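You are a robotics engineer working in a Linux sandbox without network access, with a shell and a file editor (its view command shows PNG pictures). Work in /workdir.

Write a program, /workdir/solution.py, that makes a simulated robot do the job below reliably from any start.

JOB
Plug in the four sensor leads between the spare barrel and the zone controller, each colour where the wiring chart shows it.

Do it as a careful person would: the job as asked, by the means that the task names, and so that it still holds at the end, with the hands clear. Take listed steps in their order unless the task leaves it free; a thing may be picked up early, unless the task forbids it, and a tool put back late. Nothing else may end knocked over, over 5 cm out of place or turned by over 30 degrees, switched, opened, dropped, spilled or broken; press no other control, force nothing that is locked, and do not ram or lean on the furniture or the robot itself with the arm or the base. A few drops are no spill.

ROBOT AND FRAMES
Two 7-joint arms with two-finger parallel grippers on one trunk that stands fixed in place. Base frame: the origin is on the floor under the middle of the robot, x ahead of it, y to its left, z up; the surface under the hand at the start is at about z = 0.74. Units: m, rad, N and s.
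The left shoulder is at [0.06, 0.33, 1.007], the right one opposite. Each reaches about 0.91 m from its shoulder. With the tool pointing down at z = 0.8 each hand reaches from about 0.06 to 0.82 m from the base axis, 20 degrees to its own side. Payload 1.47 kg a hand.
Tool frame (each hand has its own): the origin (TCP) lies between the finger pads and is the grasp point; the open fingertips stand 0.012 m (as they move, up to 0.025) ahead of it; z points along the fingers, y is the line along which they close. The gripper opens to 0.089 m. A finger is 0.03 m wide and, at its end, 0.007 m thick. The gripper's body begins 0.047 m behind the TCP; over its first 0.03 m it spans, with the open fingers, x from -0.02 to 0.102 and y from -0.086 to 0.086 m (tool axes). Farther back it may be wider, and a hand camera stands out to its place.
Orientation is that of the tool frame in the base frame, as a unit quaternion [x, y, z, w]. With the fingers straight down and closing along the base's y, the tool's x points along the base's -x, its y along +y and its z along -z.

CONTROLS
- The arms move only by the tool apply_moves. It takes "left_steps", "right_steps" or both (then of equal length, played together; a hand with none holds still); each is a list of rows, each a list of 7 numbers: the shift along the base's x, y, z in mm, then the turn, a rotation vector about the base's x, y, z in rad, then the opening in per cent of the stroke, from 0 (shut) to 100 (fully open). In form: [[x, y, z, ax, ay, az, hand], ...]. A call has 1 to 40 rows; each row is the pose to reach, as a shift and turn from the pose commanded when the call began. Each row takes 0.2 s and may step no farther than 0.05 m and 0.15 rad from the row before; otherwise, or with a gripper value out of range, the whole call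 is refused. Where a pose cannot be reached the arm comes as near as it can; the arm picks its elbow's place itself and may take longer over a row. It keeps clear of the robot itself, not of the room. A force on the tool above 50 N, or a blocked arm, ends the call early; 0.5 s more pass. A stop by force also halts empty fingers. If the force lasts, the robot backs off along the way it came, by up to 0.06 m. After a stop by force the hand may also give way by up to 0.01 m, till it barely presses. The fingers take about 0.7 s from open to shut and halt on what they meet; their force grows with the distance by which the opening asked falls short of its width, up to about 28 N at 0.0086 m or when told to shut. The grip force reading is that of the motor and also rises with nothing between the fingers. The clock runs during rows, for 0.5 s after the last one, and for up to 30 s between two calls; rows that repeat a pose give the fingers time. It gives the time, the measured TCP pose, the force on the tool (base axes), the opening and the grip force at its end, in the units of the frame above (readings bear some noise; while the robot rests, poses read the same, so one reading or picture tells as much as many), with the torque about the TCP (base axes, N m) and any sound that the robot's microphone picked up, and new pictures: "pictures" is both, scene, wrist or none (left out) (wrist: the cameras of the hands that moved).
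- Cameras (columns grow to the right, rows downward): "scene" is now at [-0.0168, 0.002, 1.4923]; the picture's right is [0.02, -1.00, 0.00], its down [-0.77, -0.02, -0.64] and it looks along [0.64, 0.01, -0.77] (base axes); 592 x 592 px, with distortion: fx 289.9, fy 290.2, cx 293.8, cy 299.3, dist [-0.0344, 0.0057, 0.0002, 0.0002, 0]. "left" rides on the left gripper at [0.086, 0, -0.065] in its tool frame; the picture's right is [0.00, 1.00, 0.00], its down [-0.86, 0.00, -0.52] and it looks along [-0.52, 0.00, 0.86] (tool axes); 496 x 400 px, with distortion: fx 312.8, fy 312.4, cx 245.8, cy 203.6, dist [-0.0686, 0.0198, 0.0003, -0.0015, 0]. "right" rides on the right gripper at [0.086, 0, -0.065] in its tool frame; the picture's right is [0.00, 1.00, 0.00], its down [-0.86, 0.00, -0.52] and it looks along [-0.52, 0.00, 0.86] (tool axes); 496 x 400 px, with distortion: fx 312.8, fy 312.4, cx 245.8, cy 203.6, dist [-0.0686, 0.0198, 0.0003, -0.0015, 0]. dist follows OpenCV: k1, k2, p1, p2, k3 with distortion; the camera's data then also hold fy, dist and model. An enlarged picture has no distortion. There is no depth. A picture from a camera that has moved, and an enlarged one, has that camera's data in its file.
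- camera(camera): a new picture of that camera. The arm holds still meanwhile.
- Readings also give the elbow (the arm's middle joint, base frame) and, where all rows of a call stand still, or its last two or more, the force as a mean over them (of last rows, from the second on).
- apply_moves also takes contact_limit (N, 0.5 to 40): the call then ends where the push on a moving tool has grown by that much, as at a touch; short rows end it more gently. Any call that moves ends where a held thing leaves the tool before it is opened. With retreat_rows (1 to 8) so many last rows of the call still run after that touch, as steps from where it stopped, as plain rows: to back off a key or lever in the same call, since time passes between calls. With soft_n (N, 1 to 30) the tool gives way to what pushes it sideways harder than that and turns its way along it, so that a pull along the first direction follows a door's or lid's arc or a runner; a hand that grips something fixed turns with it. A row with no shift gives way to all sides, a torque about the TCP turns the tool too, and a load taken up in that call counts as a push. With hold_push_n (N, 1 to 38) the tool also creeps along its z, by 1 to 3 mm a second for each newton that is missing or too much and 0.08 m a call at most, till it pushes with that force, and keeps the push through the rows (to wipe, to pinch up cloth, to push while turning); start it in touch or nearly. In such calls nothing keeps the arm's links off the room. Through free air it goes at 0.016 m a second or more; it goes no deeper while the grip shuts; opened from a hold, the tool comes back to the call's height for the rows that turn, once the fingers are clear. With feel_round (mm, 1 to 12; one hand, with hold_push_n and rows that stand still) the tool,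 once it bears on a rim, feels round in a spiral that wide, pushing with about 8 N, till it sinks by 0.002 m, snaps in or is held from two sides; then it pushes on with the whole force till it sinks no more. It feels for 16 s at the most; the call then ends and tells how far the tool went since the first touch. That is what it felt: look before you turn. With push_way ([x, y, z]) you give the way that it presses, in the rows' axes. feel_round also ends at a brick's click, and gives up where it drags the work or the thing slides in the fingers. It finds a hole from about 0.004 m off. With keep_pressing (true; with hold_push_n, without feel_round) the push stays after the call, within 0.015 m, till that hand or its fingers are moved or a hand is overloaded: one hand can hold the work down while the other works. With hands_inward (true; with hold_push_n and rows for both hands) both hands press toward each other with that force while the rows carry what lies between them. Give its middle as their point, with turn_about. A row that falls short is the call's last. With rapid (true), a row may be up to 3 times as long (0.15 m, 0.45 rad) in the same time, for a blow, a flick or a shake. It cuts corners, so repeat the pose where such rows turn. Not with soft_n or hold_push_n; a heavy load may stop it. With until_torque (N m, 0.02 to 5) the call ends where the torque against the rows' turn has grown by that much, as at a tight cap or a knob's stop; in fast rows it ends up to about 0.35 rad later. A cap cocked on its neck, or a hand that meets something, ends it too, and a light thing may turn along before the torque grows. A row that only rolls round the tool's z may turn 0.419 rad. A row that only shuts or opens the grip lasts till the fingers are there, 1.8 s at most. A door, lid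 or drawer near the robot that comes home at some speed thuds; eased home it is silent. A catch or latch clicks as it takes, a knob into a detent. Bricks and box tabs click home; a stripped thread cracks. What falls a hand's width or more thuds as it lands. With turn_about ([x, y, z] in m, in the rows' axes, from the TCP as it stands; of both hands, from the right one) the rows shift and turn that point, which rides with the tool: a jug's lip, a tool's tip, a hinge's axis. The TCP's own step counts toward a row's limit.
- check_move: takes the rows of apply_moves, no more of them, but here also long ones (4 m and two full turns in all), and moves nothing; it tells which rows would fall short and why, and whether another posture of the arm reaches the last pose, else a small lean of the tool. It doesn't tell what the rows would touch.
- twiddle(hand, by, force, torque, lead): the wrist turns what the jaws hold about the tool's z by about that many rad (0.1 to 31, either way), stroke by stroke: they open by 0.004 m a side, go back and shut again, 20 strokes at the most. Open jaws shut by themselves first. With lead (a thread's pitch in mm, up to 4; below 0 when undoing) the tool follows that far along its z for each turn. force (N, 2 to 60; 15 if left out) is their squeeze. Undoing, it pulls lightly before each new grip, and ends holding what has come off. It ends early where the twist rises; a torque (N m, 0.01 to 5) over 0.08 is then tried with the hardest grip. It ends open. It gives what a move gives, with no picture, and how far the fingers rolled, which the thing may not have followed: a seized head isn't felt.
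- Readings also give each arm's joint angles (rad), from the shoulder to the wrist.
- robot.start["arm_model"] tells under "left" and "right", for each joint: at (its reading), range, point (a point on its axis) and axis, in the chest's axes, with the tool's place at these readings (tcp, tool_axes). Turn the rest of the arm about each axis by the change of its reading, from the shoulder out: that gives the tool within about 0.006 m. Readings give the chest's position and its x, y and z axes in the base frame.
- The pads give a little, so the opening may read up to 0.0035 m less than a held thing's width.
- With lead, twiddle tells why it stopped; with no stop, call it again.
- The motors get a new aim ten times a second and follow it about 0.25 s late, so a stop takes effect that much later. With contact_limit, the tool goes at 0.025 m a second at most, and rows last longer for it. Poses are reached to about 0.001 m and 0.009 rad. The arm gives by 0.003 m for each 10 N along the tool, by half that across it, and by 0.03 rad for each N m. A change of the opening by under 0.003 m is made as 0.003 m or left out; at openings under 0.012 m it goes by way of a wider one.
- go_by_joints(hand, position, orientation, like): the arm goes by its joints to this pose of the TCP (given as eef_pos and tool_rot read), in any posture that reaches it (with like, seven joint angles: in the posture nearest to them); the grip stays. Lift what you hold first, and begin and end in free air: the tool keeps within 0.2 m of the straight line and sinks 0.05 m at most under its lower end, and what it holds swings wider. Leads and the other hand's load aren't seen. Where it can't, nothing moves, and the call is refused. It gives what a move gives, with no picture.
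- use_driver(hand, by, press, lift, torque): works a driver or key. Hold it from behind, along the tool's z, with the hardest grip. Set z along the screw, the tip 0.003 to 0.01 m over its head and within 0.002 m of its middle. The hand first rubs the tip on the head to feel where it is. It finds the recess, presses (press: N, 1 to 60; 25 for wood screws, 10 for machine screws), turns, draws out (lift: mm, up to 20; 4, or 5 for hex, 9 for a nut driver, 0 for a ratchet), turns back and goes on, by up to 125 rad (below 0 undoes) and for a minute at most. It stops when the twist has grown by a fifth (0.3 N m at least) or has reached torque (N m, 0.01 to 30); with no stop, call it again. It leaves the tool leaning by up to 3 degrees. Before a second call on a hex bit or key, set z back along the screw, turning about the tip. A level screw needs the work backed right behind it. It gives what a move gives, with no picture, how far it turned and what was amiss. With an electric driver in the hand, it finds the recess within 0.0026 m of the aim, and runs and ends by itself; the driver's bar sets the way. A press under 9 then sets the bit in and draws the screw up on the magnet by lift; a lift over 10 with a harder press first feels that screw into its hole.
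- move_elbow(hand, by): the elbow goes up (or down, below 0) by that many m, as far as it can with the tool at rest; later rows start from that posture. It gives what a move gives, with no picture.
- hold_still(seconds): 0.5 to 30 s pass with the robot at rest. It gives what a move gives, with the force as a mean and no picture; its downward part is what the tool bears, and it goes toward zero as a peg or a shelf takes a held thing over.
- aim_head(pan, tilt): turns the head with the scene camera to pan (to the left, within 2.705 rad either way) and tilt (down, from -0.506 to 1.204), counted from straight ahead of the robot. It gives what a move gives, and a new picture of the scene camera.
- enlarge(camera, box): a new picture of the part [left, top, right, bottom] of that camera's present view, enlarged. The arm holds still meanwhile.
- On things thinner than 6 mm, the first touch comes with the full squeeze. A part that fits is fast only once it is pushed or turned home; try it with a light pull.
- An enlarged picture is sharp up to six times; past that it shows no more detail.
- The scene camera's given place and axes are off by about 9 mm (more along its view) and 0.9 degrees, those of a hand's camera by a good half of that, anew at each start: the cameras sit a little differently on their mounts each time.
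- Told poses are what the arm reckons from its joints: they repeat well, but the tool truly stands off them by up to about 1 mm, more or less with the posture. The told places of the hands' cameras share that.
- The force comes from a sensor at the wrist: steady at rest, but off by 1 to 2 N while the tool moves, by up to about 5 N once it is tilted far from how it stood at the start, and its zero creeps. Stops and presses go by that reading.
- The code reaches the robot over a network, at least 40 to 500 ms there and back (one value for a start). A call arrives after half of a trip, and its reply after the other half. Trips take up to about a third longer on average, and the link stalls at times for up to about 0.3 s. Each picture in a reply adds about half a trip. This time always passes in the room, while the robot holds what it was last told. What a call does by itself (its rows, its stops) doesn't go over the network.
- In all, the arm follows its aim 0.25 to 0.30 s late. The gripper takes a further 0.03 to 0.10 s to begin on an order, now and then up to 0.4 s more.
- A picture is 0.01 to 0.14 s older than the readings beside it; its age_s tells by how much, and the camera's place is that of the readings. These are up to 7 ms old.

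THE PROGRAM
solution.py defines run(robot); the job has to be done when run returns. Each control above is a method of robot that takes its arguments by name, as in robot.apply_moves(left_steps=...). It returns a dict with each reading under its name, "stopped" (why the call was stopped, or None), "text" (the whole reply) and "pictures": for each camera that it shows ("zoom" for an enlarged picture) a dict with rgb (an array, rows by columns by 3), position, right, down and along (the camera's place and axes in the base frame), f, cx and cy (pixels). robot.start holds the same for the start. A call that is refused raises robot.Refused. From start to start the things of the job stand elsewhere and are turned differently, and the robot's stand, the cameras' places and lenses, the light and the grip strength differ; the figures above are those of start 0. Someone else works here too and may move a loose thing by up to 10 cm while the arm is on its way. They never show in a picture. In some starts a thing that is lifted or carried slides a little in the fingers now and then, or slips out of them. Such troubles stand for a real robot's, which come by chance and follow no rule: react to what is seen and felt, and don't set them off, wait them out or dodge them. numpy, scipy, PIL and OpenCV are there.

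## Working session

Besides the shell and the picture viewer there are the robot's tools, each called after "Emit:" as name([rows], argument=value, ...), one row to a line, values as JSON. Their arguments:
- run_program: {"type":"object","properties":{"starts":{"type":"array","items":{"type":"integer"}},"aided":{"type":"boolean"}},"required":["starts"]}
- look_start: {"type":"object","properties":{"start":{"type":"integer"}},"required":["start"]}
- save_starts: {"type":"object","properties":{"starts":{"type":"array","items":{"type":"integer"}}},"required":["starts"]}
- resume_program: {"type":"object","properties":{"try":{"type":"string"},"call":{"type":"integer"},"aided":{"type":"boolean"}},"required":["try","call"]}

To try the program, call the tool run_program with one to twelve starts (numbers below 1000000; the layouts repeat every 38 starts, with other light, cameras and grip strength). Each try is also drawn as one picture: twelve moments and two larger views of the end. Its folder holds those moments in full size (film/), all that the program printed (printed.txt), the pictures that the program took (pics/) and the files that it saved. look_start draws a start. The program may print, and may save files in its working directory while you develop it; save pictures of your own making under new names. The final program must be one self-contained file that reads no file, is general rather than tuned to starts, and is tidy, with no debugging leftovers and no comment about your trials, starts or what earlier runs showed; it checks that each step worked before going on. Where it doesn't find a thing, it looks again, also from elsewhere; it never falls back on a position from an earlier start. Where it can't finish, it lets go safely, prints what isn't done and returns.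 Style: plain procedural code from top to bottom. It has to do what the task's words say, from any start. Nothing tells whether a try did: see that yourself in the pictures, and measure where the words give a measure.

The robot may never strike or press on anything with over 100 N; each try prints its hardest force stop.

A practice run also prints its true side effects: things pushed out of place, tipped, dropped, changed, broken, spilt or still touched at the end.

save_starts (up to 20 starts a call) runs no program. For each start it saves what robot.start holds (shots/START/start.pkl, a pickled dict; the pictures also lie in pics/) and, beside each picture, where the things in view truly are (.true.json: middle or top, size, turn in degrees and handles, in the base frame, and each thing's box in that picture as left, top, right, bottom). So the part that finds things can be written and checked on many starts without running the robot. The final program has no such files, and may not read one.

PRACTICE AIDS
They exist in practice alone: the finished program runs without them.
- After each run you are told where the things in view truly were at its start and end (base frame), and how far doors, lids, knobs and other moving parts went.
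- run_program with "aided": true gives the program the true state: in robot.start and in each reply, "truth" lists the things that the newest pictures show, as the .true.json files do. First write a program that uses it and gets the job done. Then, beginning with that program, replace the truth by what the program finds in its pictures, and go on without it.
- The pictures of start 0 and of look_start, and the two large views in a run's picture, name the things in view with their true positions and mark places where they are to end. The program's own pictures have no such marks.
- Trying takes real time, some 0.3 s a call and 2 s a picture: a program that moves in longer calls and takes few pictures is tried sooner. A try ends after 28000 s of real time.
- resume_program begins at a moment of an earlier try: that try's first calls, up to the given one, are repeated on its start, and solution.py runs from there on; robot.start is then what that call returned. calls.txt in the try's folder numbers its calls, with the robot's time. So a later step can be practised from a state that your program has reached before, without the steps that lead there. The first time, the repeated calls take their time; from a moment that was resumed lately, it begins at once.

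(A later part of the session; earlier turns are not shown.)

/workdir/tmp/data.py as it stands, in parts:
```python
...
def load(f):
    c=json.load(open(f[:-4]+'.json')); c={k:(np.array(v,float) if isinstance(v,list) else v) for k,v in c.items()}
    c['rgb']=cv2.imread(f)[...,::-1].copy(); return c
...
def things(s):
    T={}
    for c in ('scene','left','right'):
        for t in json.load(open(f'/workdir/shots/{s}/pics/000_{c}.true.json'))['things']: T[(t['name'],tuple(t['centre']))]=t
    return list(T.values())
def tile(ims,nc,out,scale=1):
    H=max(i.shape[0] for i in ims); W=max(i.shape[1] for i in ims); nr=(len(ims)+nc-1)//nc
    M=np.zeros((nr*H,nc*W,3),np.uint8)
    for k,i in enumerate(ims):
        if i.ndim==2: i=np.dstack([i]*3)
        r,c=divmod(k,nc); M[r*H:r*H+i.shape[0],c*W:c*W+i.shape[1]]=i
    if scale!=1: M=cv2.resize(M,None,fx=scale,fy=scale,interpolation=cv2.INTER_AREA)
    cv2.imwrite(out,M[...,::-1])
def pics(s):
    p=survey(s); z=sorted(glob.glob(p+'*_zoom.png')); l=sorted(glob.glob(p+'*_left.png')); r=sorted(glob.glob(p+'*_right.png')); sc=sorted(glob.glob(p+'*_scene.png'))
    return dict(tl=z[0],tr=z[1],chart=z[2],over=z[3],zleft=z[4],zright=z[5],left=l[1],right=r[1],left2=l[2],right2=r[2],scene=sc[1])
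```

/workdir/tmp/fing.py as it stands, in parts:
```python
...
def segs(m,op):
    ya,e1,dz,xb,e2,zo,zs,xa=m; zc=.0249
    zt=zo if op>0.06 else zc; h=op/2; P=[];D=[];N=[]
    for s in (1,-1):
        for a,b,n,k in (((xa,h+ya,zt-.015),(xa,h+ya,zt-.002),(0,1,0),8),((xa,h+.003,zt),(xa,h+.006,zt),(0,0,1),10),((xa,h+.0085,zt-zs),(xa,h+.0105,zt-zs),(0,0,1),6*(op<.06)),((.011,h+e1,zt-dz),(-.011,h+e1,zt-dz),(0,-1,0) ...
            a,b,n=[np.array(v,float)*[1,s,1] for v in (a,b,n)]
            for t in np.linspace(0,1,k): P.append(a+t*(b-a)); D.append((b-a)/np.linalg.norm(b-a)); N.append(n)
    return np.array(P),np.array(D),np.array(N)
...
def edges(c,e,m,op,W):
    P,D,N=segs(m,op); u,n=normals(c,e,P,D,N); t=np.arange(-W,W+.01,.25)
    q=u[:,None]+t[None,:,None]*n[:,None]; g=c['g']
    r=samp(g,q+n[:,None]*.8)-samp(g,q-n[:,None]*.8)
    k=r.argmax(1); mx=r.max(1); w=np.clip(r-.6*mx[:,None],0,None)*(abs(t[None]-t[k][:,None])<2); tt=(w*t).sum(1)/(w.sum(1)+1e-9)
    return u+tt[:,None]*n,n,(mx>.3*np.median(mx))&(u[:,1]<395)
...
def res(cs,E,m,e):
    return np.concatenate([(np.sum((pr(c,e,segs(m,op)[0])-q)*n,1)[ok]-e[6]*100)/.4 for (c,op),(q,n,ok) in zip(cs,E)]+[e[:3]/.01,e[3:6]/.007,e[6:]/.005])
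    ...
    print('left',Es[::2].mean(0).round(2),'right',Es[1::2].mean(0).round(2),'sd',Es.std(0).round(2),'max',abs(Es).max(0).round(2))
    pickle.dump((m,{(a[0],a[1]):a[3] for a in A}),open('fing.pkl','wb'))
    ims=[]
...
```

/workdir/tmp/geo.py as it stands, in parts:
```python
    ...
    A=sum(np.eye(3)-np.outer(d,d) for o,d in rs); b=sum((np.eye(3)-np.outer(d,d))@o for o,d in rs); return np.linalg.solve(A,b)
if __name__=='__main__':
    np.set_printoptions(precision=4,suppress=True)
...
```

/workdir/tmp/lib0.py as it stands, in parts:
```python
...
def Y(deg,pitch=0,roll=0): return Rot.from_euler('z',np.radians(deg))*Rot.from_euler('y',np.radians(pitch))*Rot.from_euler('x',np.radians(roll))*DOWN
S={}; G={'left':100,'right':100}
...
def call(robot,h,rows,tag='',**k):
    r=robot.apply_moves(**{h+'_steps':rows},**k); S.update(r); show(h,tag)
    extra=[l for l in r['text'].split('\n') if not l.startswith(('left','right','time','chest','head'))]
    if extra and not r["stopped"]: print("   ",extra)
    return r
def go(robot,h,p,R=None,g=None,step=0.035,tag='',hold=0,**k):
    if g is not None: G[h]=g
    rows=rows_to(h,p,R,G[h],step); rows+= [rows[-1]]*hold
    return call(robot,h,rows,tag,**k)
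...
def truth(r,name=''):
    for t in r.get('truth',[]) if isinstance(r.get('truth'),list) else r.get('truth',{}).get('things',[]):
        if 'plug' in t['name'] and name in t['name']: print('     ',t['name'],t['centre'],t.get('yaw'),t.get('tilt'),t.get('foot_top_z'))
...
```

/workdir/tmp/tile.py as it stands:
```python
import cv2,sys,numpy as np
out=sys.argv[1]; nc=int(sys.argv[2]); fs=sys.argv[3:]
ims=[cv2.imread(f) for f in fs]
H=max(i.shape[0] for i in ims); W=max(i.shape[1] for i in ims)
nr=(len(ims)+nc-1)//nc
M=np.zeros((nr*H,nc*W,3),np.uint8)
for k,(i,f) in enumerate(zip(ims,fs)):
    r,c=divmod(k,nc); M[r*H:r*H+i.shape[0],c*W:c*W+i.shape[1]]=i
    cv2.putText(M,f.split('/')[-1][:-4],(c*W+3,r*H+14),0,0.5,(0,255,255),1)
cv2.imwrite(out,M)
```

View /workdir/tmp/a.png

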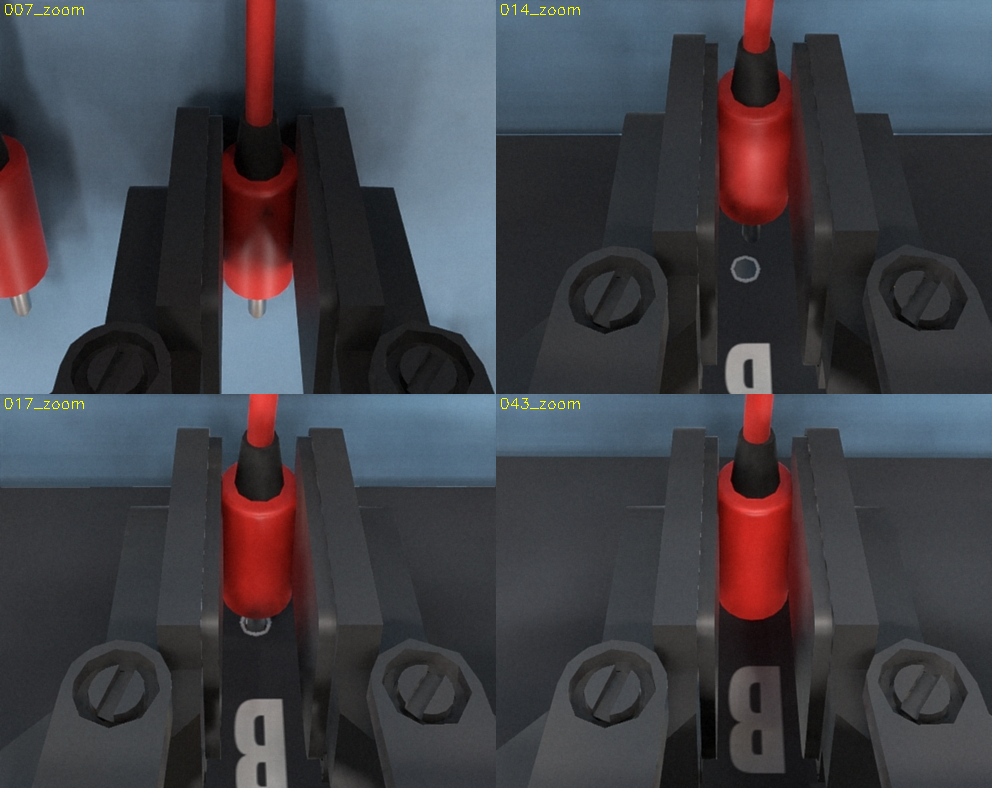

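```bash
cd /workdir; head -14 runs/010_start0/calls.txt | cut -c1-120; cat tmp/lib0.py - > solution.py <<'EOF'
def run(robot):
    S.update(robot.start); h='right'; G[h]=0
    y0,z0=-0.1177,0.7985
    for dy,dz in ((0.003,0),(0,0.003),(-0.002,-0.003),(0,0)):
        go(robot,h,[0.616,y0+dy,z0+dz],Y(0,-6),hold=2)
        r=call(robot,h,[[k,0,0,0,0,0,0] for k in range(1,16)],f'touch {dy} {dz}',contact_limit=3)
        r=call(robot,h,[[0,0,0,0,0,0,0]]*2,'feel',hold_push_n=10 if (dy,dz)!=(0,0) else 28,feel_round=5,push_way=[1,0,0])
        print(r['stopped'])
        truth(robot.enlarge(camera=h,box=[170,220,330,380]),'red')
        if (dy,dz)!=(0,0): call(robot,h,[[-k*2,0,0,0,0,0,0] for k in range(1,16)],'back')
    print(r['text'][-300:])
EOF
```

```text
1 2.5 s apply_moves
2 6.3 s apply_moves
3 7.7 s apply_moves
4 9.7 s apply_moves
5 10.8 s apply_moves
6 11.1 s enlarge
7 12.4 s apply_moves
8 16.0 s apply_moves
9 17.5 s apply_moves
10 18.9 s apply_moves
11 19.1 s enlarge
12 23.7 s apply_moves
13 23.9 s enlarge
14 25.4 s apply_moves
```

Emit:
resume_program(try="010_start0", call=10, aided=true)

```text
start 0: the program ran to its end; ended at 70 s after 19 calls; force stops 0; side effects: sensor lead red b is still touched; picture: runs/011_start0/film.png
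truly, at the start (base frame, m): red sensor lead middle [0.45, 0.225, 0.743]; red sensor plug middle [0.425, 0.077, 0.746], turned 120.0 degrees; red sensor plug middle [0.469, 0.076, 0.746], turned 176.0 degrees; yellow sensor lead middle [0.432, -0.174, 0.743]; yellow sensor plug middle [0.428, -0.025, 0.746], turned 169.0 degrees; yellow sensor plug middle [0.472, -0.03, 0.746], turned 168.0 degrees; green sensor lead middle [0.64, 0.283, 0.743]; green sensor plug middle [0.595, 0.148, 0.746], turned 117.0 degrees; green sensor plug middle [0.635, 0.131, 0.746], turned 68.0 degrees; white sensor lead middle [0.569, -0.123, 0.743]; white sensor plug middle [0.512, 0.015, 0.746], turned -177.0 degrees; white sensor plug middle [0.555, 0.026, 0.746], turned 30.0 degrees
truly, at the end (base frame, m): red sensor lead middle [0.551, 0.022, 0.749]; red sensor plug middle [0.368, 0.039, 0.747], turned 102.0 degrees; red sensor plug middle [0.648, -0.117, 0.778], turned -85.0 degrees; yellow sensor lead middle [0.432, -0.174, 0.743]; yellow sensor plug middle [0.428, -0.025, 0.746], turned 169.0 degrees; yellow sensor plug middle [0.472, -0.03, 0.746], turned 168.0 degrees; green sensor lead middle [0.64, 0.283, 0.743]; green sensor plug middle [0.595, 0.148, 0.746], turned 117.0 degrees; green sensor plug middle [0.635, 0.131, 0.746], turned 68.0 degrees; white sensor lead middle [0.569, -0.123, 0.743]; white sensor plug middle [0.512, 0.015, 0.746], turned -177.0 degrees; white sensor plug middle [0.555, 0.026, 0.747], turned 28.0 degrees; empty spool middle [0.948, -0.169, 0.791], turned -90.0 degrees; empty spool middle [0.948, 0.03, 0.791], turned -90.0 degrees; red scrap tray middle [0.475, -0.432, 0.755], turned -90.0 degrees; empty spool middle [0.948, -0.268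, 0.963], turned 93.0 degrees
10 (right hand): the force on the tool change
feel t 40.2 right [0.631, -0.1175, 0.7991] [-0.4 -4.8 -0.2] F [-1.4, -0.1, -0.8] T [-0.01, 0.01, -0.01] o 0.0129 27.9 stopped in row 2 (right hand): it sank and bears again, or i
stopped in row 2 (right hand): it sank and bears again, or is held from two sides; the commanded pose is now the measured one
      red sensor plug [0.368, 0.039, 0.747] 108.0 90 [0.74, 0.753]
      red sensor plug [0.642, -0.118, 0.778] -86.0 90 [0.771, 0.785]
back t 44.3 right [0.6009, -0.1173, 0.7993] [-0.4 -4.9 -0.2] F [-0.3, 0.0, -0.2] T [0.01, -0.05, 0.0] o 0.0129 28.0 
 t 45.7 right [0.6158, -0.1203, 0.7947] [ 0.  -5.8 -0.2] F [-0.6, 0.0, -0.4] T [0.0, -0.1, 0.0] o 0.0129 28.1 
touch -0.002 -0.003 t 48.4 right [0.6222, -0.1196, 0.7948] [ 0.  -5.8 -0.2] F [-1.1, -0.1, -0.1] T [0.0, -0.09, 0.0] o 0.0129 27.9 stopped in row 10 (right hand): the force on the tool change
feel t 56.8 right [0.6314, -0.1184, 0.8004] [ 0.7 -4.1  0.2] F [-0.6, 0.4, -1.3] T [-0.02, -0.06, -0.02] o 0.0129 27.9 stopped in row 2 (right hand): it sank and bears again, or i
stopped in row 2 (right hand): it sank and bears again, or is held from two sides; the commanded pose is now the measured one
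      red sensor plug [0.368, 0.039, 0.747] 104.0 90 [0.74, 0.753]
      red sensor plug [0.642, -0.118, 0.779] -64.0 88 [0.771, 0.787]
back t 60.9 right [0.6006, -0.1187, 0.7996] [ 0.7 -4.1  0.2] F [-0.3, 0.1, 0.1] T [-0.01, -0.06, 0.01] o 0.0129 28.2 
 t 62.3 right [0.6172, -0.1176, 0.7989] [ 0.2 -5.8  0.3] F [-0.4, -0.1, -0.1] T [0.01, -0.08, 0.0] o 0.0129 28.1 
touch 0 0 t 65.0 right [0.6234, -0.1172, 0.7993] [ 0.2 -5.8  0.3] F [-0.7, -0.2, -0.4] T [0.0, -0.1, 0.0] o 0.0129 28.0 stopped in row 10 (right hand): the force on the tool change
feel t 69.4 right [0.6386, -0.117, 0.7996] [-0.5 -1.7 -1.6] F [-1.4, -0.4, 0.4] T [0.0, -0.01, 0.0] o 0.0129 28.5 stopped in row 2 (right hand): it sank and bears again, or i
stopped in row 2 (right hand): it sank and bears again, or is held from two sides; the commanded pose is now the measured one
      red sensor plug [0.368, 0.039, 0.747] 102.0 90 [0.74, 0.753]
      red sensor plug [0.648, -0.117, 0.778] -83.0 89 [0.771, 0.786]
uch: [0.0119, 0.0011, 0.0002]
chest position: [0.0, 0.0001, 1.0072]
chest axes: [[1.0, 0.0, 0.0], [0.0, 1.0, 0.0], [0.0, 0.0, 1.0]]
head pan, tilt: [0.023, 0.873]
heard: snap
stopped in row 2 (right hand): it sank and bears again, or is held from two sides; the commanded pose is now the measured one
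```

```bash
cd /workdir; cut -c1-170 runs/011_start0/printed.txt | grep -v "0.368" | head -12; tail -8 runs/011_start0/printed.txt;  python tmp/tile.py tmp/a.png 2 runs/011_start0/pics/*_zoom.png; ls runs/011_start0/pics
```

```text
 t 20.3 right [0.6166, -0.1146, 0.7986] [-0.2 -5.8 -0.3] F [-0.3, -0.1, -0.1] T [0.01, -0.06, 0.0] o 0.0129 28.1 
touch 0.003 0 t 22.8 right [0.6221, -0.1147, 0.7984] [-0.1 -5.8 -0.3] F [-1.0, 0.0, -0.1] T [0.01, -0.08, 0.0] o 0.0129 27.8 stopped in row 9 (right hand): the force on t
feel t 29.0 right [0.6307, -0.118, 0.799] [ 0.1 -4.9  0.2] F [1.3, 0.7, -1.6] T [0.03, -0.04, 0.03] o 0.0129 27.6 stopped in row 2 (right hand): it sank and bears again, 
stopped in row 2 (right hand): it sank and bears again, or is held from two sides; the commanded pose is now the measured one
      red sensor plug [0.642, -0.118, 0.778] -91.0 90 [0.771, 0.785]
back t 33.1 right [0.5999, -0.118, 0.7991] [ 0.1 -4.9  0.2] F [-0.5, 0.0, 0.0] T [0.0, -0.07, -0.01] o 0.0129 27.7 
 t 34.5 right [0.6163, -0.1177, 0.8012] [ 0.1 -6.   0.2] F [-0.5, -0.1, -0.3] T [0.02, -0.09, -0.01] o 0.0129 28.2 
touch 0 0.003 t 37.1 right [0.6226, -0.1177, 0.8004] [ 0.1 -5.8  0.2] F [-1.6, -0.2, -1.1] T [0.02, -0.02, 0.0] o 0.0129 27.4 stopped in row 10 (right hand): the force on
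feel t 40.2 right [0.631, -0.1175, 0.7991] [-0.4 -4.8 -0.2] F [-1.4, -0.1, -0.8] T [-0.01, 0.01, -0.01] o 0.0129 27.9 stopped in row 2 (right hand): it sank and bears aga
stopped in row 2 (right hand): it sank and bears again, or is held from two sides; the commanded pose is now the measured one
      red sensor plug [0.642, -0.118, 0.778] -86.0 90 [0.771, 0.785]
back t 44.3 right [0.6009, -0.1173, 0.7993] [-0.4 -4.9 -0.2] F [-0.3, 0.0, -0.2] T [0.01, -0.05, 0.0] o 0.0129 28.0 
      red sensor plug [0.368, 0.039, 0.747] 102.0 90 [0.74, 0.753]
      red sensor plug [0.648, -0.117, 0.778] -83.0 89 [0.771, 0.786]
uch: [0.0119, 0.0011, 0.0002]
chest position: [0.0, 0.0001, 1.0072]
chest axes: [[1.0, 0.0, 0.0], [0.0, 1.0, 0.0], [0.0, 0.0, 1.0]]
head pan, tilt: [0.023, 0.873]
heard: snap
stopped in row 2 (right hand): it sank and bears again, or is held from two sides; the commanded pose is now the measured one
020_zoom.json
020_zoom.png
027_zoom.json
027_zoom.png
034_zoom.json
034_zoom.png
041_zoom.json
041_zoom.png
```

```bash
cd /workdir
ls runs/010_start0/film; python - <<'EOF'
import cv2
a=cv2.imread('/workdir/runs/010_start0/film.png'); print(a.shape)
EOF
```

```text
00_0s.png
01_6s.png
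02_12s.png
03_18s.png
04_24s.png
05_30s.png
06_30s.png
07_35s.png
08_41s.png
09_46s.png
10_52s.png
11_52s.png
(1000, 1280, 3)
```

View /workdir/runs/010_start0/film.png

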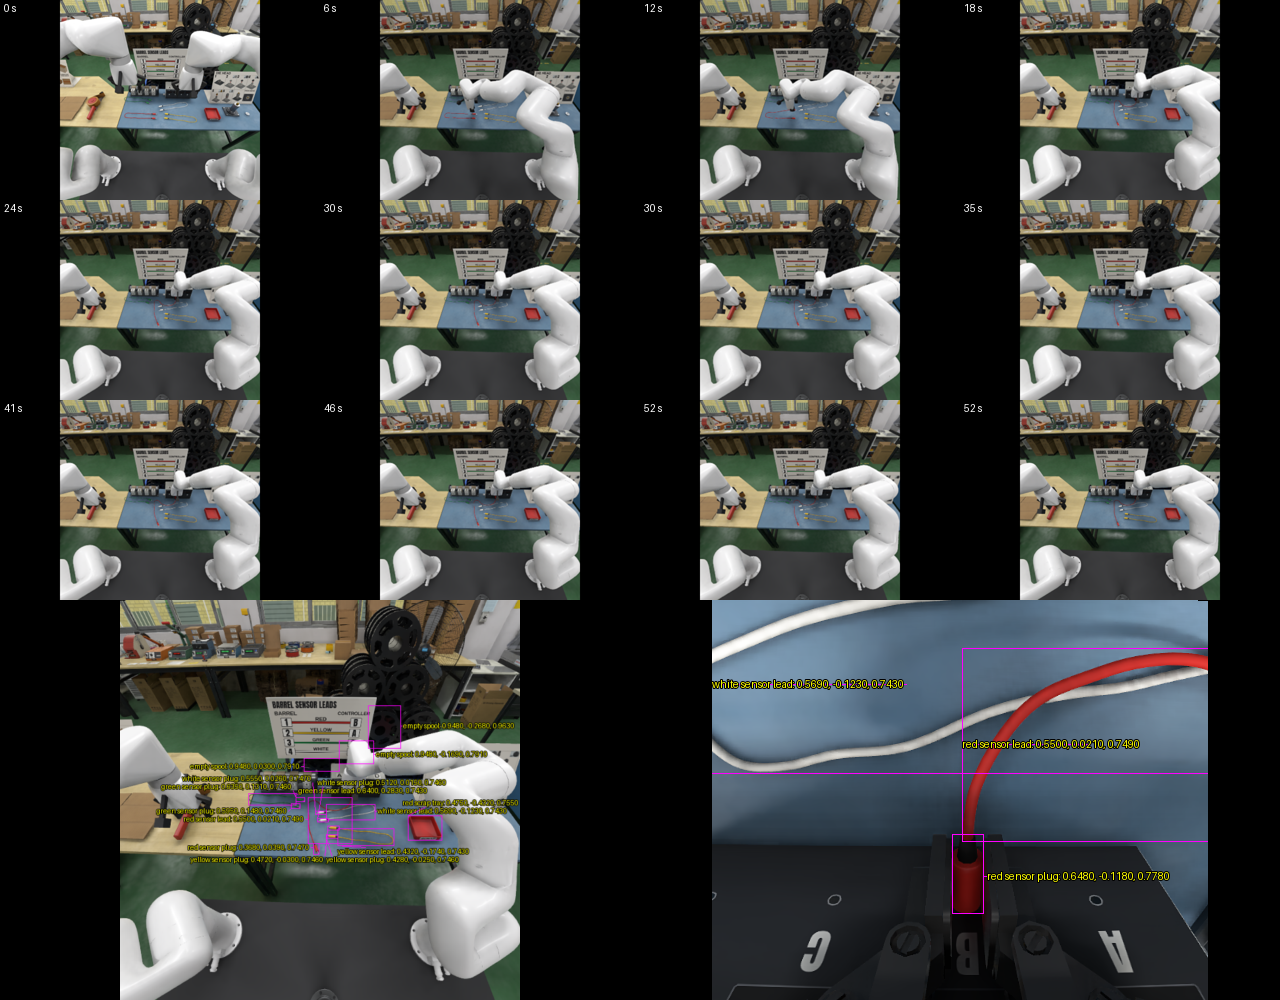

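```bash
mkdir -p /workdir/src; cd /workdir/src; cat > p1_geom.py <<'EOF'
"""Plugs the four sensor leads in between the spare barrel and the zone controller."""
import cv2
import numpy as np
from scipy import ndimage
from scipy.optimize import least_squares, linear_sum_assignment
from scipy.spatial.transform import Rotation

BENCH_Z = 0.740
PLUG_Z = BENCH_Z + 0.0065          # axis of a plug that lies on the bench
SOCKET_Z = BENCH_Z + 0.038


# ---------------------------------------------------------------- geometry and pictures

def unit(angle):
    """Level unit vector for a heading in degrees."""
    return np.array([np.cos(np.radians(angle)), np.sin(np.radians(angle)), 0.0])


def wrap(angle):
    return (angle + 180.0) % 360.0 - 180.0


def place(points, poses):
    """Points of a thing (n, 3) at each of its poses (..., [x, y, heading]) in the base frame."""
    poses = np.asarray(poses, float)[..., None, :]
    cos, sin = np.cos(np.radians(poses[..., 2])), np.sin(np.radians(poses[..., 2]))
    x, y, z = np.asarray(points, float).T
    return np.stack([poses[..., 0] + cos * x - sin * y, poses[..., 1] + sin * x + cos * y, z + 0 * cos], -1)


def grid(centre, spans, steps):
    """All combinations of values within spans of centre."""
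    axes = [c + s * np.arange(-round(w / s), round(w / s) + 1) for c, w, s in zip(centre, spans, steps)]
    return np.stack(np.meshgrid(*axes, indexing="ij"), -1).reshape(-1, len(axes))


def axes_of(view):
    return np.array([view["right"], view["down"], view["along"]], float)


def project(view, points):
    """Pixels (column, row) of points in a picture."""
    local = (np.asarray(points) - view["position"]) @ axes_of(view).T
    depth = np.maximum(local[..., 2], 1e-3)
    x, y = local[..., 0] / depth, local[..., 1] / depth
    if view.get("dist") is not None:
        k1, k2, p1, p2, k3 = view["dist"]
        r = x * x + y * y
        gain = 1 + r * (k1 + r * (k2 + r * k3))
        x, y = x * gain + 2 * p1 * x * y + p2 * (r + 2 * x * x), y * gain + p1 * (r + 2 * y * y) + 2 * p2 * x * y
    return np.stack([view["cx"] + view["f"] * x, view["cy"] + view.get("fy", view["f"]) * y], -1)


def sample(image, pixels):
    """Values of a one-channel image at pixels (..., [column, row])."""
    return ndimage.map_coordinates(image, [pixels[..., 1], pixels[..., 0]], order=1, mode="nearest")


def blur(image, sigma):
    return cv2.GaussianBlur(image.astype(np.float32), (0, 0), sigma)


def correlation(values, pattern):
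    values = values - values.mean(-1, keepdims=True)
    pattern = pattern - pattern.mean()
    return values @ pattern / (np.linalg.norm(values, axis=-1) * np.linalg.norm(pattern) + 1e-9)


EOF
cat > p2_fix.py <<'EOF'
# ---------------------------------------------------------------- barrel and controller
# A fixture's frame: origin on the floor under the middle of its row of sockets, x into the sockets.

SOCKETS = {"barrel": "1234", "controller": "ABCD"}
PITCH = {"barrel": 0.068, "controller": 0.058}


def socket_points(fixture):
    return np.array([[0.0, (1.5 - k) * PITCH[fixture], SOCKET_Z] for k in range(4)])


def fixture_pattern(fixture):
    """Points on the fixture's front and top, and about how bright each is."""
    def off_socket(y):
        return abs(abs(abs(y) / PITCH[fixture] - 1) - 0.5) * PITCH[fixture]

    points, shades = [], []
    for y in np.arange(-0.120, 0.121, 0.006):
        side = off_socket(y)
        if fixture == "controller":
            face = [(0, z, 0.0 if side < 0.024 and 0.074 < z < 0.102 else 0.15) for z in np.arange(0.004, 0.112, 0.008)]
            top = [(x, 0.125, 1.0 if side < 0.017 and 0.01 < x < 0.038 else 0.8) for x in np.arange(0.004, 0.06, 0.008)]
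            bench = [(-x, 0.0, 0.45) for x in (0.005, 0.012)]
        else:
            face = [(0, z, 0.75 if side < 0.0215 else 0.2) for z in np.arange(0.019, 0.074, 0.008)]
            top = [(x, 0.075, 0.95) for x in np.arange(0.004, 0.034, 0.008) if side < 0.0215]
            bench = [(0, 0.004, 0.15), (0, 0.010, 0.15), (-0.012, 0.0, 0.45), (-0.020, 0.0, 0.45)]
        for x, z, shade in face + top + bench:
            points.append([x, y, BENCH_Z + z])
            shades.append(shade)
    return np.array(points), np.array(shades)


def find_fixture(view, fixture):
    """Rough pose of a fixture from the head camera, and how well it matches."""
    points, shades = fixture_pattern(fixture)
    grey = blur(view["rgb"].mean(2), view["f"] * 0.003)
    pose = [0.58, 0.0, 0.0]
    for spans, steps in (((0.22, 0.45, 0), (0.008, 0.008, 1)), ((0.012, 0.012, 12), (0.002, 0.002, 2))):
        poses = grid(pose, spans, steps)
        scores = correlation(sample(grey, project(view, place(points, poses))), shades)
        pose = poses[scores.argmax()]
    return pose, scores.max()


EOF
cd ../tmp; cat > t_fix.py <<'EOF'
from data import *
import time
exec(open('../src/p1_geom.py').read()+open('../src/p2_fix.py').read())
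for s in range(24):
    v=load(pics(s)['scene']); t=time.time()
    tr=[x for x in things(s) if 'tray' in x['name']]; tr=np.array(tr[0]['centre'][:2]) if tr else np.zeros(2)
    (a,sa),(b,sb)=find_fixture(v,'barrel'),find_fixture(v,'controller')
    print(s,a.round(3),round(sa,2),b.round(3),round(sb,2),'rel',(a-b).round(3),'tray',tr,(b[:2]-tr).round(3),round(time.time()-t,1))
EOF
python t_fix.py
```

```text
0 [0.684 0.184 0.   ] 0.9 [ 0.656 -0.166  0.   ] 0.93 rel [0.028 0.35  0.   ] tray [0. 0.] [ 0.656 -0.166] 1.9
1 [0.656 0.152 0.   ] 0.87 [ 0.628 -0.198  0.   ] 0.94 rel [0.028 0.35  0.   ] tray [ 0.425 -0.482] [0.203 0.284] 1.4
2 [0.628 0.15  0.   ] 0.87 [ 0.6   -0.194  0.   ] 0.94 rel [0.028 0.344 0.   ] tray [ 0.425 -0.482] [0.175 0.288] 1.1
3 [0.644 0.264 0.   ] 0.86 [ 0.616 -0.08   0.   ] 0.95 rel [0.028 0.344 0.   ] tray [ 0.425 -0.382] [0.191 0.302] 1.7
4 [0.686 0.19  0.   ] 0.87 [ 0.662 -0.162  0.   ] 0.93 rel [0.024 0.352 0.   ] tray [0. 0.] [ 0.662 -0.162] 1.7
5 [0.706 0.208 2.   ] 0.84 [ 0.68 -0.15 -2.  ] 0.91 rel [0.026 0.358 4.   ] tray [0. 0.] [ 0.68 -0.15] 1.7
6 [0.596 0.314 2.   ] 0.87 [ 0.582 -0.038  2.   ] 0.91 rel [0.014 0.352 0.   ] tray [0. 0.] [ 0.582 -0.038] 1.3
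7 [0.548 0.11  0.   ] 0.87 [ 0.522 -0.236  0.   ] 0.94 rel [0.026 0.346 0.   ] tray [ 0.325 -0.532] [0.197 0.296] 1.5
8 [0.604 0.256 0.   ] 0.86 [ 0.572 -0.096 -2.   ] 0.93 rel [0.032 0.352 2.   ] tray [0. 0.] [ 0.572 -0.096] 1.5
9 [0.62  0.192 0.   ] 0.85 [ 0.598 -0.154  2.   ] 0.92 rel [ 0.022  0.346 -2.   ] tray [0. 0.] [ 0.598 -0.154] 1.1
10 [0.692 0.194 0.   ] 0.87 [ 0.662 -0.154  0.   ] 0.93 rel [0.03  0.348 0.   ] tray [ 0.475 -0.432] [0.187 0.278] 1.6
11 [0.568 0.074 2.   ] 0.85 [ 0.542 -0.188  0.   ] 0.93 rel [0.026 0.262 2.   ] tray [0. 0.] [ 0.542 -0.188] 1.6
12 [0.562 0.202 2.   ] 0.83 [ 0.544 -0.15   0.   ] 0.91 rel [0.018 0.352 2.   ] tray [ 0.325 -0.432] [0.219 0.282] 1.3
13 [0.57  0.136 0.   ] 0.84 [ 0.548 -0.204  2.   ] 0.94 rel [ 0.022  0.34  -2.   ] tray [ 0.375 -0.482] [0.173 0.278] 1.2
14 [0.564 0.268 0.   ] 0.86 [ 0.544 -0.082  0.   ] 0.93 rel [0.02 0.35 0.  ] tray [ 0.375 -0.382] [0.169 0.3  ] 1.5
15 [0.58  0.198 0.   ] 0.88 [ 0.554 -0.144  0.   ] 0.94 rel [0.026 0.342 0.   ] tray [0. 0.] [ 0.554 -0.144] 1.4
16 [0.696 0.196 0.   ] 0.86 [ 0.672 -0.158  0.   ] 0.92 rel [0.024 0.354 0.   ] tray [ 0.475 -0.432] [0.197 0.274] 1.5
17 [0.55  0.218 2.   ] 0.86 [ 0.532 -0.136  0.   ] 0.92 rel [0.018 0.354 2.   ] tray [0. 0.] [ 0.532 -0.136] 1.6
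18 [0.596 0.176 2.   ] 0.85 [ 0.584 -0.18   2.   ] 0.93 rel [0.012 0.356 0.   ] tray [0. 0.] [ 0.584 -0.18 ] 1.6
19 [0.538 0.19  0.   ] 0.87 [ 0.516 -0.158  0.   ] 0.94 rel [0.022 0.348 0.   ] tray [0. 0.] [ 0.516 -0.158] 1.2
20 [0.606 0.122 2.   ] 0.86 [ 0.58  -0.228  0.   ] 0.94 rel [0.026 0.35  2.   ] tray [0. 0.] [ 0.58  -0.228] 1.6
21 [0.682 0.318 0.   ] 0.87 [ 0.656 -0.032  0.   ] 0.92 rel [0.026 0.35  0.   ] tray [ 0.475 -0.332] [0.181 0.3  ] 1.6
22 [0.716 0.136 0.   ] 0.91 [ 0.688 -0.216  0.   ] 0.94 rel [0.028 0.352 0.   ] tray [ 0.475 -0.482] [0.213 0.266] 1.4
23 [0.528 0.016 2.   ] 0.85 [ 0.506 -0.254  2.   ] 0.93 rel [0.022 0.27  0.   ] tray [ 0.325 -0.549] [0.181 0.295] 1.3
```

```bash
cd /workdir/tmp; cat > t_fix2.py <<'EOF'
from data import *
exec(open('../src/p1_geom.py').read()+open('../src/p2_fix.py').read())
ims=[]
for s in (11,23,18,7):
    v=load(pics(s)['scene']); o=load(pics(s)['over']); im=o['rgb'].copy()
    for f in SOCKETS:
        p,_=find_fixture(v,f)
        for u in project(o,place(socket_points(f),p)): cv2.circle(im,(int(u[0]),int(u[1])),5,(255,0,255),1)
    ims.append(im)
tile(ims,2,'a.png')
EOF
python t_fix2.py
```

```text
(no output)
```

View /workdir/tmp/a.png

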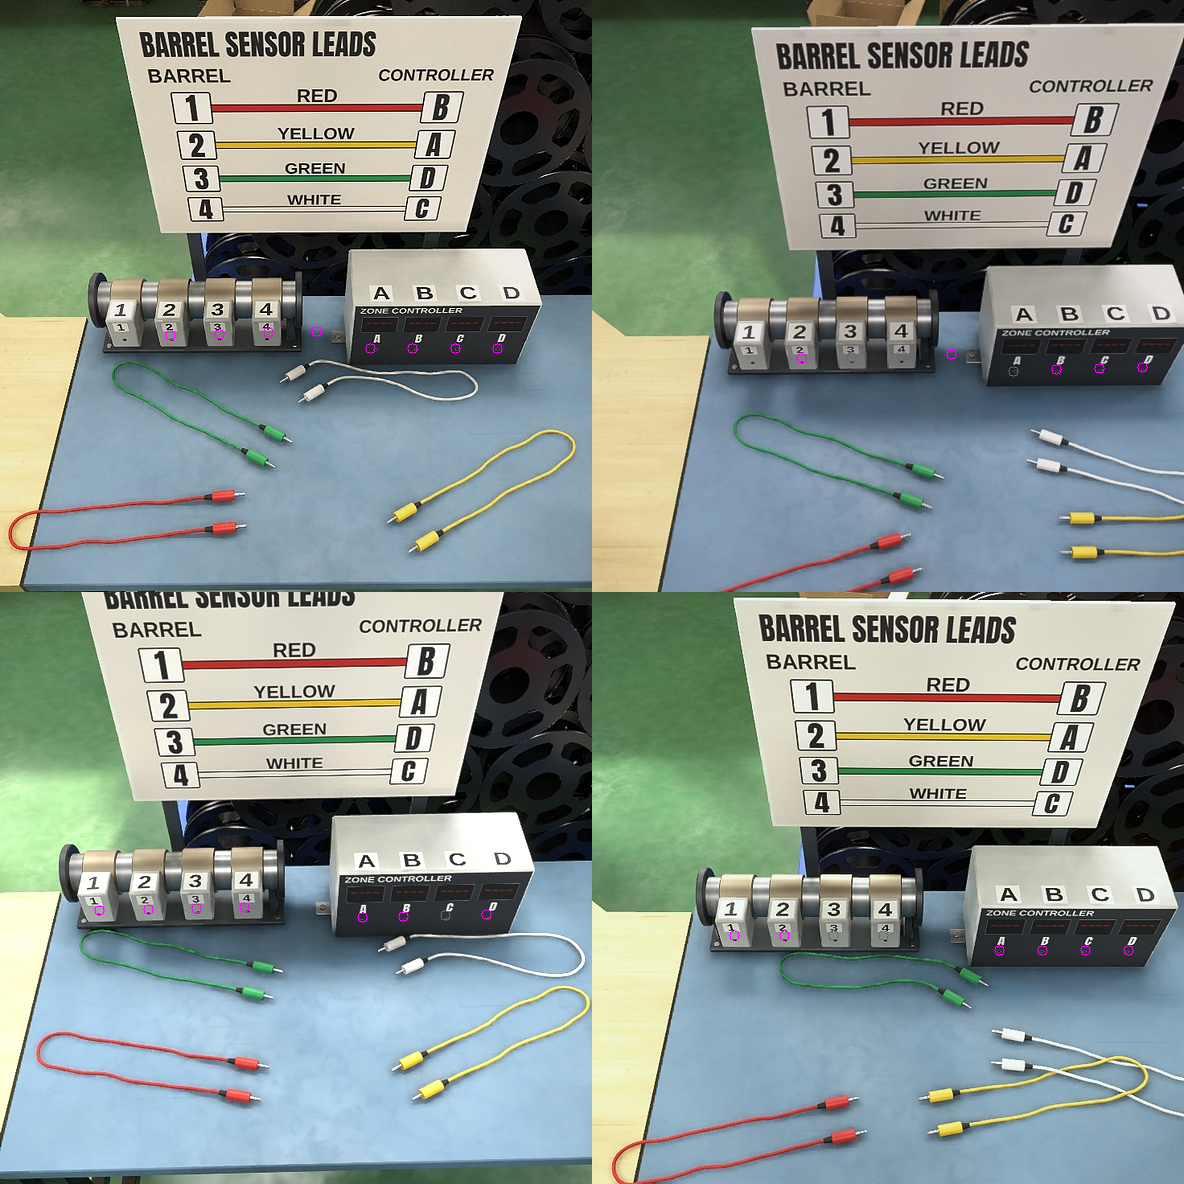

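```bash
cd /workdir/tmp; cat > t_fing.py <<'EOF'
from fing import *
import fing
m,EF=pickle.load(open('fing.pkl','rb'))
# nominal mount exactly as told, per hand
A=[]
for s in range(24):
    p=pics(s)
    for h in ('left','right'):
        cs=[(load(p[h]),.0888),(load(p[h+'2']),.0267)]
        for c,_ in cs: c['g']=cv2.GaussianBlur(c['rgb'].max(2).astype(np.float32),(0,0),.6)
        e=EF[s,h].copy(); A.append([s,h,cs,e,[edges(c,e,m,op,2) for c,op in cs]])
from scipy.sparse import lil_matrix
def un(x,i): v=x[8+4*i:12+4*i]; return np.r_[v[:3],0,0,0,v[3]]
def F(x): return np.concatenate([res(a[2],a[4],x[:8],un(x,i)) for i,a in enumerate(A)]+[[(x[7]-.015)/.0001]])
x0=np.r_[m,np.concatenate([a[3][[0,1,2,6]] for a in A])]; L=[len(res(a[2],a[4],m,a[3])) for a in A]; Sp=lil_matrix((sum(L)+1,len(x0))); Sp[:,:8]=1; o=0
for i,l in enumerate(L): Sp[o:o+l,8+4*i:12+4*i]=1; o+=l
r=least_squares(F,x0,jac_sparsity=Sp,loss='cauchy',x_scale=1e-3,max_nfev=40)
print('ya,e1,dz,xb,e2,zo,zs,xa',np.round(r.x[:8]*1000,2),np.round(m*1000,2),np.median(abs(r.fun))*.4)
E=r.x[8:].reshape(-1,4); print(E[::2].mean(0)*1000,E[1::2].mean(0)*1000,E.std(0)*1000)
S=pickle.load(open('../shots/0/start.pkl','rb'))
for h in ('left','right'):
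    c=S['pictures'][h]; print({k:v for k,v in c.items() if k!='rgb'})
EOF
python t_fing.py
```

```text
ya,e1,dz,xb,e2,zo,zs,xa [ 7.26  0.35 -0.71 15.96  0.21 11.83 17.63 13.9 ] [ 7.11  0.31 -1.13 15.49  0.26 12.02 17.44 14.93] 0.37103281232201346
[-0.68812108  0.50179724 -2.04924343 -2.18612488] [-1.25621074  0.5109192   0.66637041 -1.81876137] [4.06817093 2.98776974 5.65232529 0.97023999]
{'position': array([0.2663, 0.1711, 1.2148]), 'right': array([-1.8e-03,  1.0e+00,  4.0e-04]), 'down': array([0.8556, 0.0013, 0.5176]), 'along': array([ 0.5176,  0.0013, -0.8556]), 'f': 312.8, 'cx': 245.8, 'cy': 203.6, 'fy': 312.4, 'dist': array([-0.0686,  0.0198,  0.0003, -0.0015,  0.    ]), 'model': 'radial', 'age_s': 0.04}
{'position': array([ 0.2859, -0.1199,  1.169 ]), 'right': array([-1.e-04,  1.e+00, -3.e-04]), 'down': array([8.557e-01, 3.000e-04, 5.175e-01]), 'along': array([ 5.175e-01, -2.000e-04, -8.557e-01]), 'f': 312.8, 'cx': 245.8, 'cy': 203.6, 'fy': 312.4, 'dist': array([-0.0686,  0.0198,  0.0003, -0.0015,  0.    ]), 'model': 'radial', 'age_s': 0.018}
```

```bash
cd /workdir/src; cat > p4_leads.py <<'EOF'
# ---------------------------------------------------------------- leads on the bench
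# A plug's frame: origin in the middle of its coloured body, x toward the pin.

COLOURS = ("red", "yellow", "green", "white")
HUES = {"red": (8, 30, 0.25, 0.8), "yellow": (76, 24, 0.45, 1.0), "green": (140, 35, 0.2, 0.6)}
CELL = 0.001


def patch(xs, ys):
    """Points at plug height, given in millimetres."""
    return np.array([[x / 1000, y / 1000, PLUG_Z] for x in xs for y in ys])


def is_blue(rgb):
    red, green, blue = np.moveaxis(rgb.astype(np.float32) + 4, -1, 0)
    return (blue > 1.16 * red) & (blue > 0.97 * green) & (blue > 45)


def colour_layers(tint, bright):
    """How much each cell looks like each lead, from its log colour and its brightness against the bench."""
    a, b = tint[..., 0] - tint[..., 1], tint[..., 1] - tint[..., 2]
    strength, hue = np.hypot(a, b), np.degrees(np.arctan2(b, a))
    layers = {name: np.clip((strength - low) / (high - low), 0, 1) * (abs(wrap(hue - middle)) < width)
              for name, (middle, width, low, high) in HUES.items()}
    layers["white"] = np.clip((bright - 0.15) / 0.3, 0, 1) * np.clip((0.7 - strength) / 0.15, 0, 1) * (b > -0.05)
    return {name: layer.astype(np.float32) for name, layer in layers.items()}


def bench_map(views, low, high):
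    """The bench between two corners as seen from straight above, split into one layer for each colour."""
    x, y = np.meshgrid(np.arange(low[0], high[0], CELL), np.arange(low[1], high[1], CELL), indexing="ij")
    points = np.stack([x, y, np.full_like(x, PLUG_Z)], -1)
    tint, margin, blue = np.zeros(points.shape, np.float32), np.zeros(x.shape), np.zeros(x.shape, bool)
    for view in views:
        pixels = project(view, points).astype(np.float32)
        inside = np.minimum(pixels, np.array(view["rgb"].shape[1::-1]) - 1 - pixels).min(-1)
        rgb = cv2.remap(blur(view["rgb"], max(0.5, 0.0004 * view["f"] / (view["position"][2] - PLUG_Z))),
                        pixels, None, cv2.INTER_LINEAR)
        bare = is_blue(rgb) & (inside > 0)
        if bare.sum() > 500:
            best = inside > margin
            tint[best] = np.log((rgb[best] + 6) / (np.median(rgb[bare], 0) + 6))
            margin[best], blue[best] = inside[best], bare[best]
    around = cv2.medianBlur(np.clip(128 + 60 * tint, 0, 255).astype(np.uint8), 49)
    bright = tint - (around.astype(np.float32) - 128) / 60
    layers = colour_layers(tint, bright[..., 0])
    layers["dark"] = np.clip((-bright.max(-1) - 0.2) / 0.5, 0, 1)
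    return {"low": np.array(low[:2]), "seen": margin > 0, "blue": blue, "tint": tint, **layers}


def cells(bench, points):
    """Where points lie in a map, as (column, row)."""
    return ((np.asarray(points)[..., :2] - bench["low"]) / CELL)[..., ::-1]


def find_plugs(bench, colour):
    """Plugs of one colour in a map, the clearest first: each as [x, y, heading]."""
    body, dark = blur(bench[colour], 1.5), blur(bench["dark"], 1.0)
    parts = ((body, patch(range(-12, 13, 3), (-4.5, 0, 4.5)), 1.0),
             (body, patch(range(-12, 13, 4), (-10, 10)), -0.5),
             (body, patch((-18, 18), (-5, -3, 3, 5)), -0.4),
             (dark, patch((-22, -20, -18), (0,)), 0.5))

    def scores_at(poses):
        return sum(weight * sample(layer, cells(bench, place(points, poses))).mean(-1) for layer, points, weight in parts)

    thick = blur(bench[colour], 3.0)
    found = []
    for _ in range(12):
        row, column = np.unravel_index(thick.argmax(), thick.shape)
        if thick[row, column] < 0.55:
            break
        cv2.circle(thick, (int(column), int(row)), 9, 0, -1)
        pose = [*(bench["low"] + CELL * np.array([row, column])), 0.0]
        for spans, steps in (((0.009, 0.009, 180), (0.003, 0.003, 12)), ((0.003, 0.003, 12), (0.001, 0.001, 3)),
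                             ((0.001, 0.001, 3), (0.0005, 0.0005, 1))):
            poses = grid(pose, spans, steps)
            scores = scores_at(poses)
            pose = poses[scores.argmax()]
        found.append((scores.max(), pose))
    plugs = []
    for score, pose in sorted(found, key=lambda item: -item[0]):
        if score > 0.5 and all(np.linalg.norm(pose[:2] - other[:2]) > 0.012 for other in plugs):
            plugs.append(np.array([pose[0], pose[1], wrap(pose[2]), score]))
    return plugs


EOF
cd ../tmp; cat > t_plug.py <<'EOF'
from data import *
import time,sys
exec(open('../src/p1_geom.py').read()+open('../src/p2_fix.py').read()+open('../src/p4_leads.py').read())
def draw(b,pl):
    im=np.clip(np.exp(b['tint'])*[90,125,160],0,255).astype(np.uint8); im2=im*0
    for c,col in zip(COLOURS,((255,0,0),(255,255,0),(0,255,0),(255,255,255))):
        im2=np.maximum(im2,(b[c][...,None]*np.array(col)).astype(np.uint8))
    im2=np.maximum(im2,(b['dark'][...,None]*np.array([0,0,160])).astype(np.uint8))
    im2=np.ascontiguousarray(im2)
    for c,p in pl:
        q=cells(b,place(patch((0,30),(0,)),p[:3])).astype(int); cv2.arrowedLine(im2,tuple(map(int,q[0])),tuple(map(int,q[1])),(255,0,255),1)
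    return [im[::-1,::-1],im2[::-1,::-1]]
if __name__=='__main__':
  ims=[]
  for s in range(24):
    P=pics(s); c,_=find_fixture(load(P['scene']),'controller'); t=time.time()
    b=bench_map([load(P['tl']),load(P['tr'])],c[:2]+[-.36,-.30],c[:2]+[.04,.62]); pl=[(k,p) for k in COLOURS for p in find_plugs(b,k)]
    T=[(x['name'].split()[0],np.array(x['centre'][:2])) for x in things(s) if 'plug' in x['name']]
    good=[];bad=[]
    for k,p in pl:
        d=[np.linalg.norm(p[:2]+.001*unit(p[2])[:2]-q) for kk,q in T if kk==k]
        (good if d and min(d)<.035 else bad).append(f'{k[0]}{p[3]:.2f}')
    print(s,len(T),*good,'BAD',*bad,round(time.time()-t,1))
    if str(s) in sys.argv[1:]: ims+=draw(b,pl)
  tile(ims,2,'a.png',.8)
EOF
python t_plug.py 2 6 17 23
```

```text
0 8 y1.41 y1.40 g1.18 g1.18 w1.39 w1.36 BAD r0.63 w0.85 w0.73 w0.70 w0.69 w0.60 w0.59 0.5
1 8 y1.39 y1.39 g1.41 g1.40 w1.20 w0.99 BAD r0.66 r0.62 g0.62 g0.54 w0.90 w0.61 w0.61 w0.50 0.5
2 8 y1.39 y1.39 g1.42 g1.41 w1.33 w1.26 BAD r0.68 r0.63 g0.73 g0.55 w1.03 w0.90 w0.64 w0.61 w0.59 w0.51 0.5
3 8 y1.39 y1.39 g1.34 g1.29 w1.37 w1.28 BAD r0.61 y0.61 g1.01 g0.96 g0.72 g0.57 w1.05 w0.96 w0.93 w0.91 w0.76 w0.68 w0.67 w0.65 0.5
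4 8 y1.38 y1.38 g1.38 g1.32 w1.34 w1.32 BAD r0.66 g0.98 g0.90 g0.88 w0.88 w0.86 w0.59 w0.59 w0.58 w0.57 w0.53 0.5
5 8 y1.39 y1.38 g1.36 g1.29 w1.26 w1.13 BAD r0.73 r0.61 g1.01 g1.00 g0.59 w0.85 w0.54 w0.54 w0.54 w0.50 0.5
6 8 y1.38 y1.37 g1.35 g1.27 w1.38 w1.37 BAD r0.67 g0.92 w1.02 w0.92 w0.87 w0.85 w0.84 w0.79 w0.58 0.4
7 8 r1.41 r1.41 y1.36 y1.36 g1.25 g1.16 w1.41 w1.40 BAD r0.65 r0.61 g0.83 g0.79 g0.78 g0.76 w1.00 w0.96 w0.95 w0.93 w0.90 w0.90 w0.88 w0.71 w0.62 0.5
8 8 y1.39 y1.38 g1.38 g1.35 w1.40 w1.39 BAD r0.67 r0.55 g0.94 g0.92 g0.80 w0.97 w0.96 w0.94 0.5
9 8 y1.34 y1.33 g1.39 g1.31 w1.36 w1.24 BAD r0.71 r0.64 g0.81 g0.79 g0.54 w0.84 w0.74 w0.73 w0.69 w0.69 w0.67 w0.64 0.5
10 8 y1.33 y1.32 g1.38 g1.37 w1.29 w1.14 BAD r0.70 g0.96 w0.89 w0.80 w0.78 w0.72 w0.57 0.4
11 8 y1.35 y1.34 g1.40 g1.39 w1.30 w1.27 BAD r0.73 r0.67 g0.98 g0.95 w0.88 w0.86 w0.82 w0.78 w0.77 w0.76 w0.73 w0.73 0.5
12 8 y1.39 y1.38 g1.42 g1.40 w1.34 w1.20 BAD r0.73 r0.63 g0.67 g0.67 g0.66 g0.62 g0.58 w1.00 w0.99 w0.93 w0.89 w0.71 w0.69 0.5
13 8 y1.40 y1.39 g1.41 g1.41 w1.39 w1.35 BAD r0.85 g1.01 g0.83 g0.62 w0.88 w0.86 w0.85 w0.84 w0.83 w0.81 w0.81 w0.77 0.5
14 8 y1.40 y1.40 g1.32 g1.25 w1.38 w1.33 BAD r0.66 g0.80 g0.76 g0.69 w0.91 w0.88 w0.88 w0.85 w0.84 w0.81 w0.78 0.5
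15 8 y1.37 y1.36 g1.37 g1.27 w1.22 w1.19 BAD r0.67 w0.82 w0.80 w0.78 w0.78 w0.78 w0.78 w0.78 0.5
16 8 y1.37 y1.37 g1.41 g1.40 w1.33 w1.28 BAD r0.73 r0.53 r0.52 r0.51 g0.98 g0.91 g0.61 w0.93 w0.73 w0.66 w0.65 w0.65 w0.64 w0.62 w0.62 0.5
17 8 y1.40 y1.40 g1.42 g1.39 w1.41 w1.39 BAD r0.73 y0.76 g0.78 g0.66 g0.64 w0.98 w0.96 w0.95 w0.93 w0.90 w0.86 w0.67 0.6
18 8 y1.32 y1.31 g1.37 g1.21 w1.23 w1.04 BAD r0.75 r0.62 g0.87 g0.79 w0.95 w0.93 w0.86 w0.85 w0.80 w0.80 w0.75 w0.74 0.5
19 8 y1.39 y1.33 g1.34 g1.31 w1.39 w1.37 BAD r0.83 r0.74 r0.67 g0.51 w0.96 w0.94 w0.93 w0.91 w0.91 w0.89 w0.86 0.4
20 8 y1.39 y1.39 g1.37 g1.26 w1.31 w1.18 BAD r0.58 r0.50 r0.50 w0.78 w0.77 w0.76 w0.76 w0.73 w0.70 w0.70 w0.68 0.5
21 8 y1.40 y1.38 g1.37 g1.29 w1.36 w1.35 BAD r0.74 r0.65 y0.63 w0.95 w0.90 w0.90 w0.85 w0.56 w0.53 0.5
22 8 y1.38 y1.37 g1.29 g1.25 w1.37 w1.29 BAD r0.65 r0.64 g0.99 g0.52 w0.93 w0.72 w0.72 w0.66 w0.53 0.4
23 8 r1.41 r1.41 r0.81 y1.39 y1.38 g1.41 g1.41 g0.81 w1.37 w1.37 BAD r0.52 r0.51 y0.68 w0.94 w0.93 w0.93 w0.92 w0.91 w0.90 w0.87 w0.60 0.5
```

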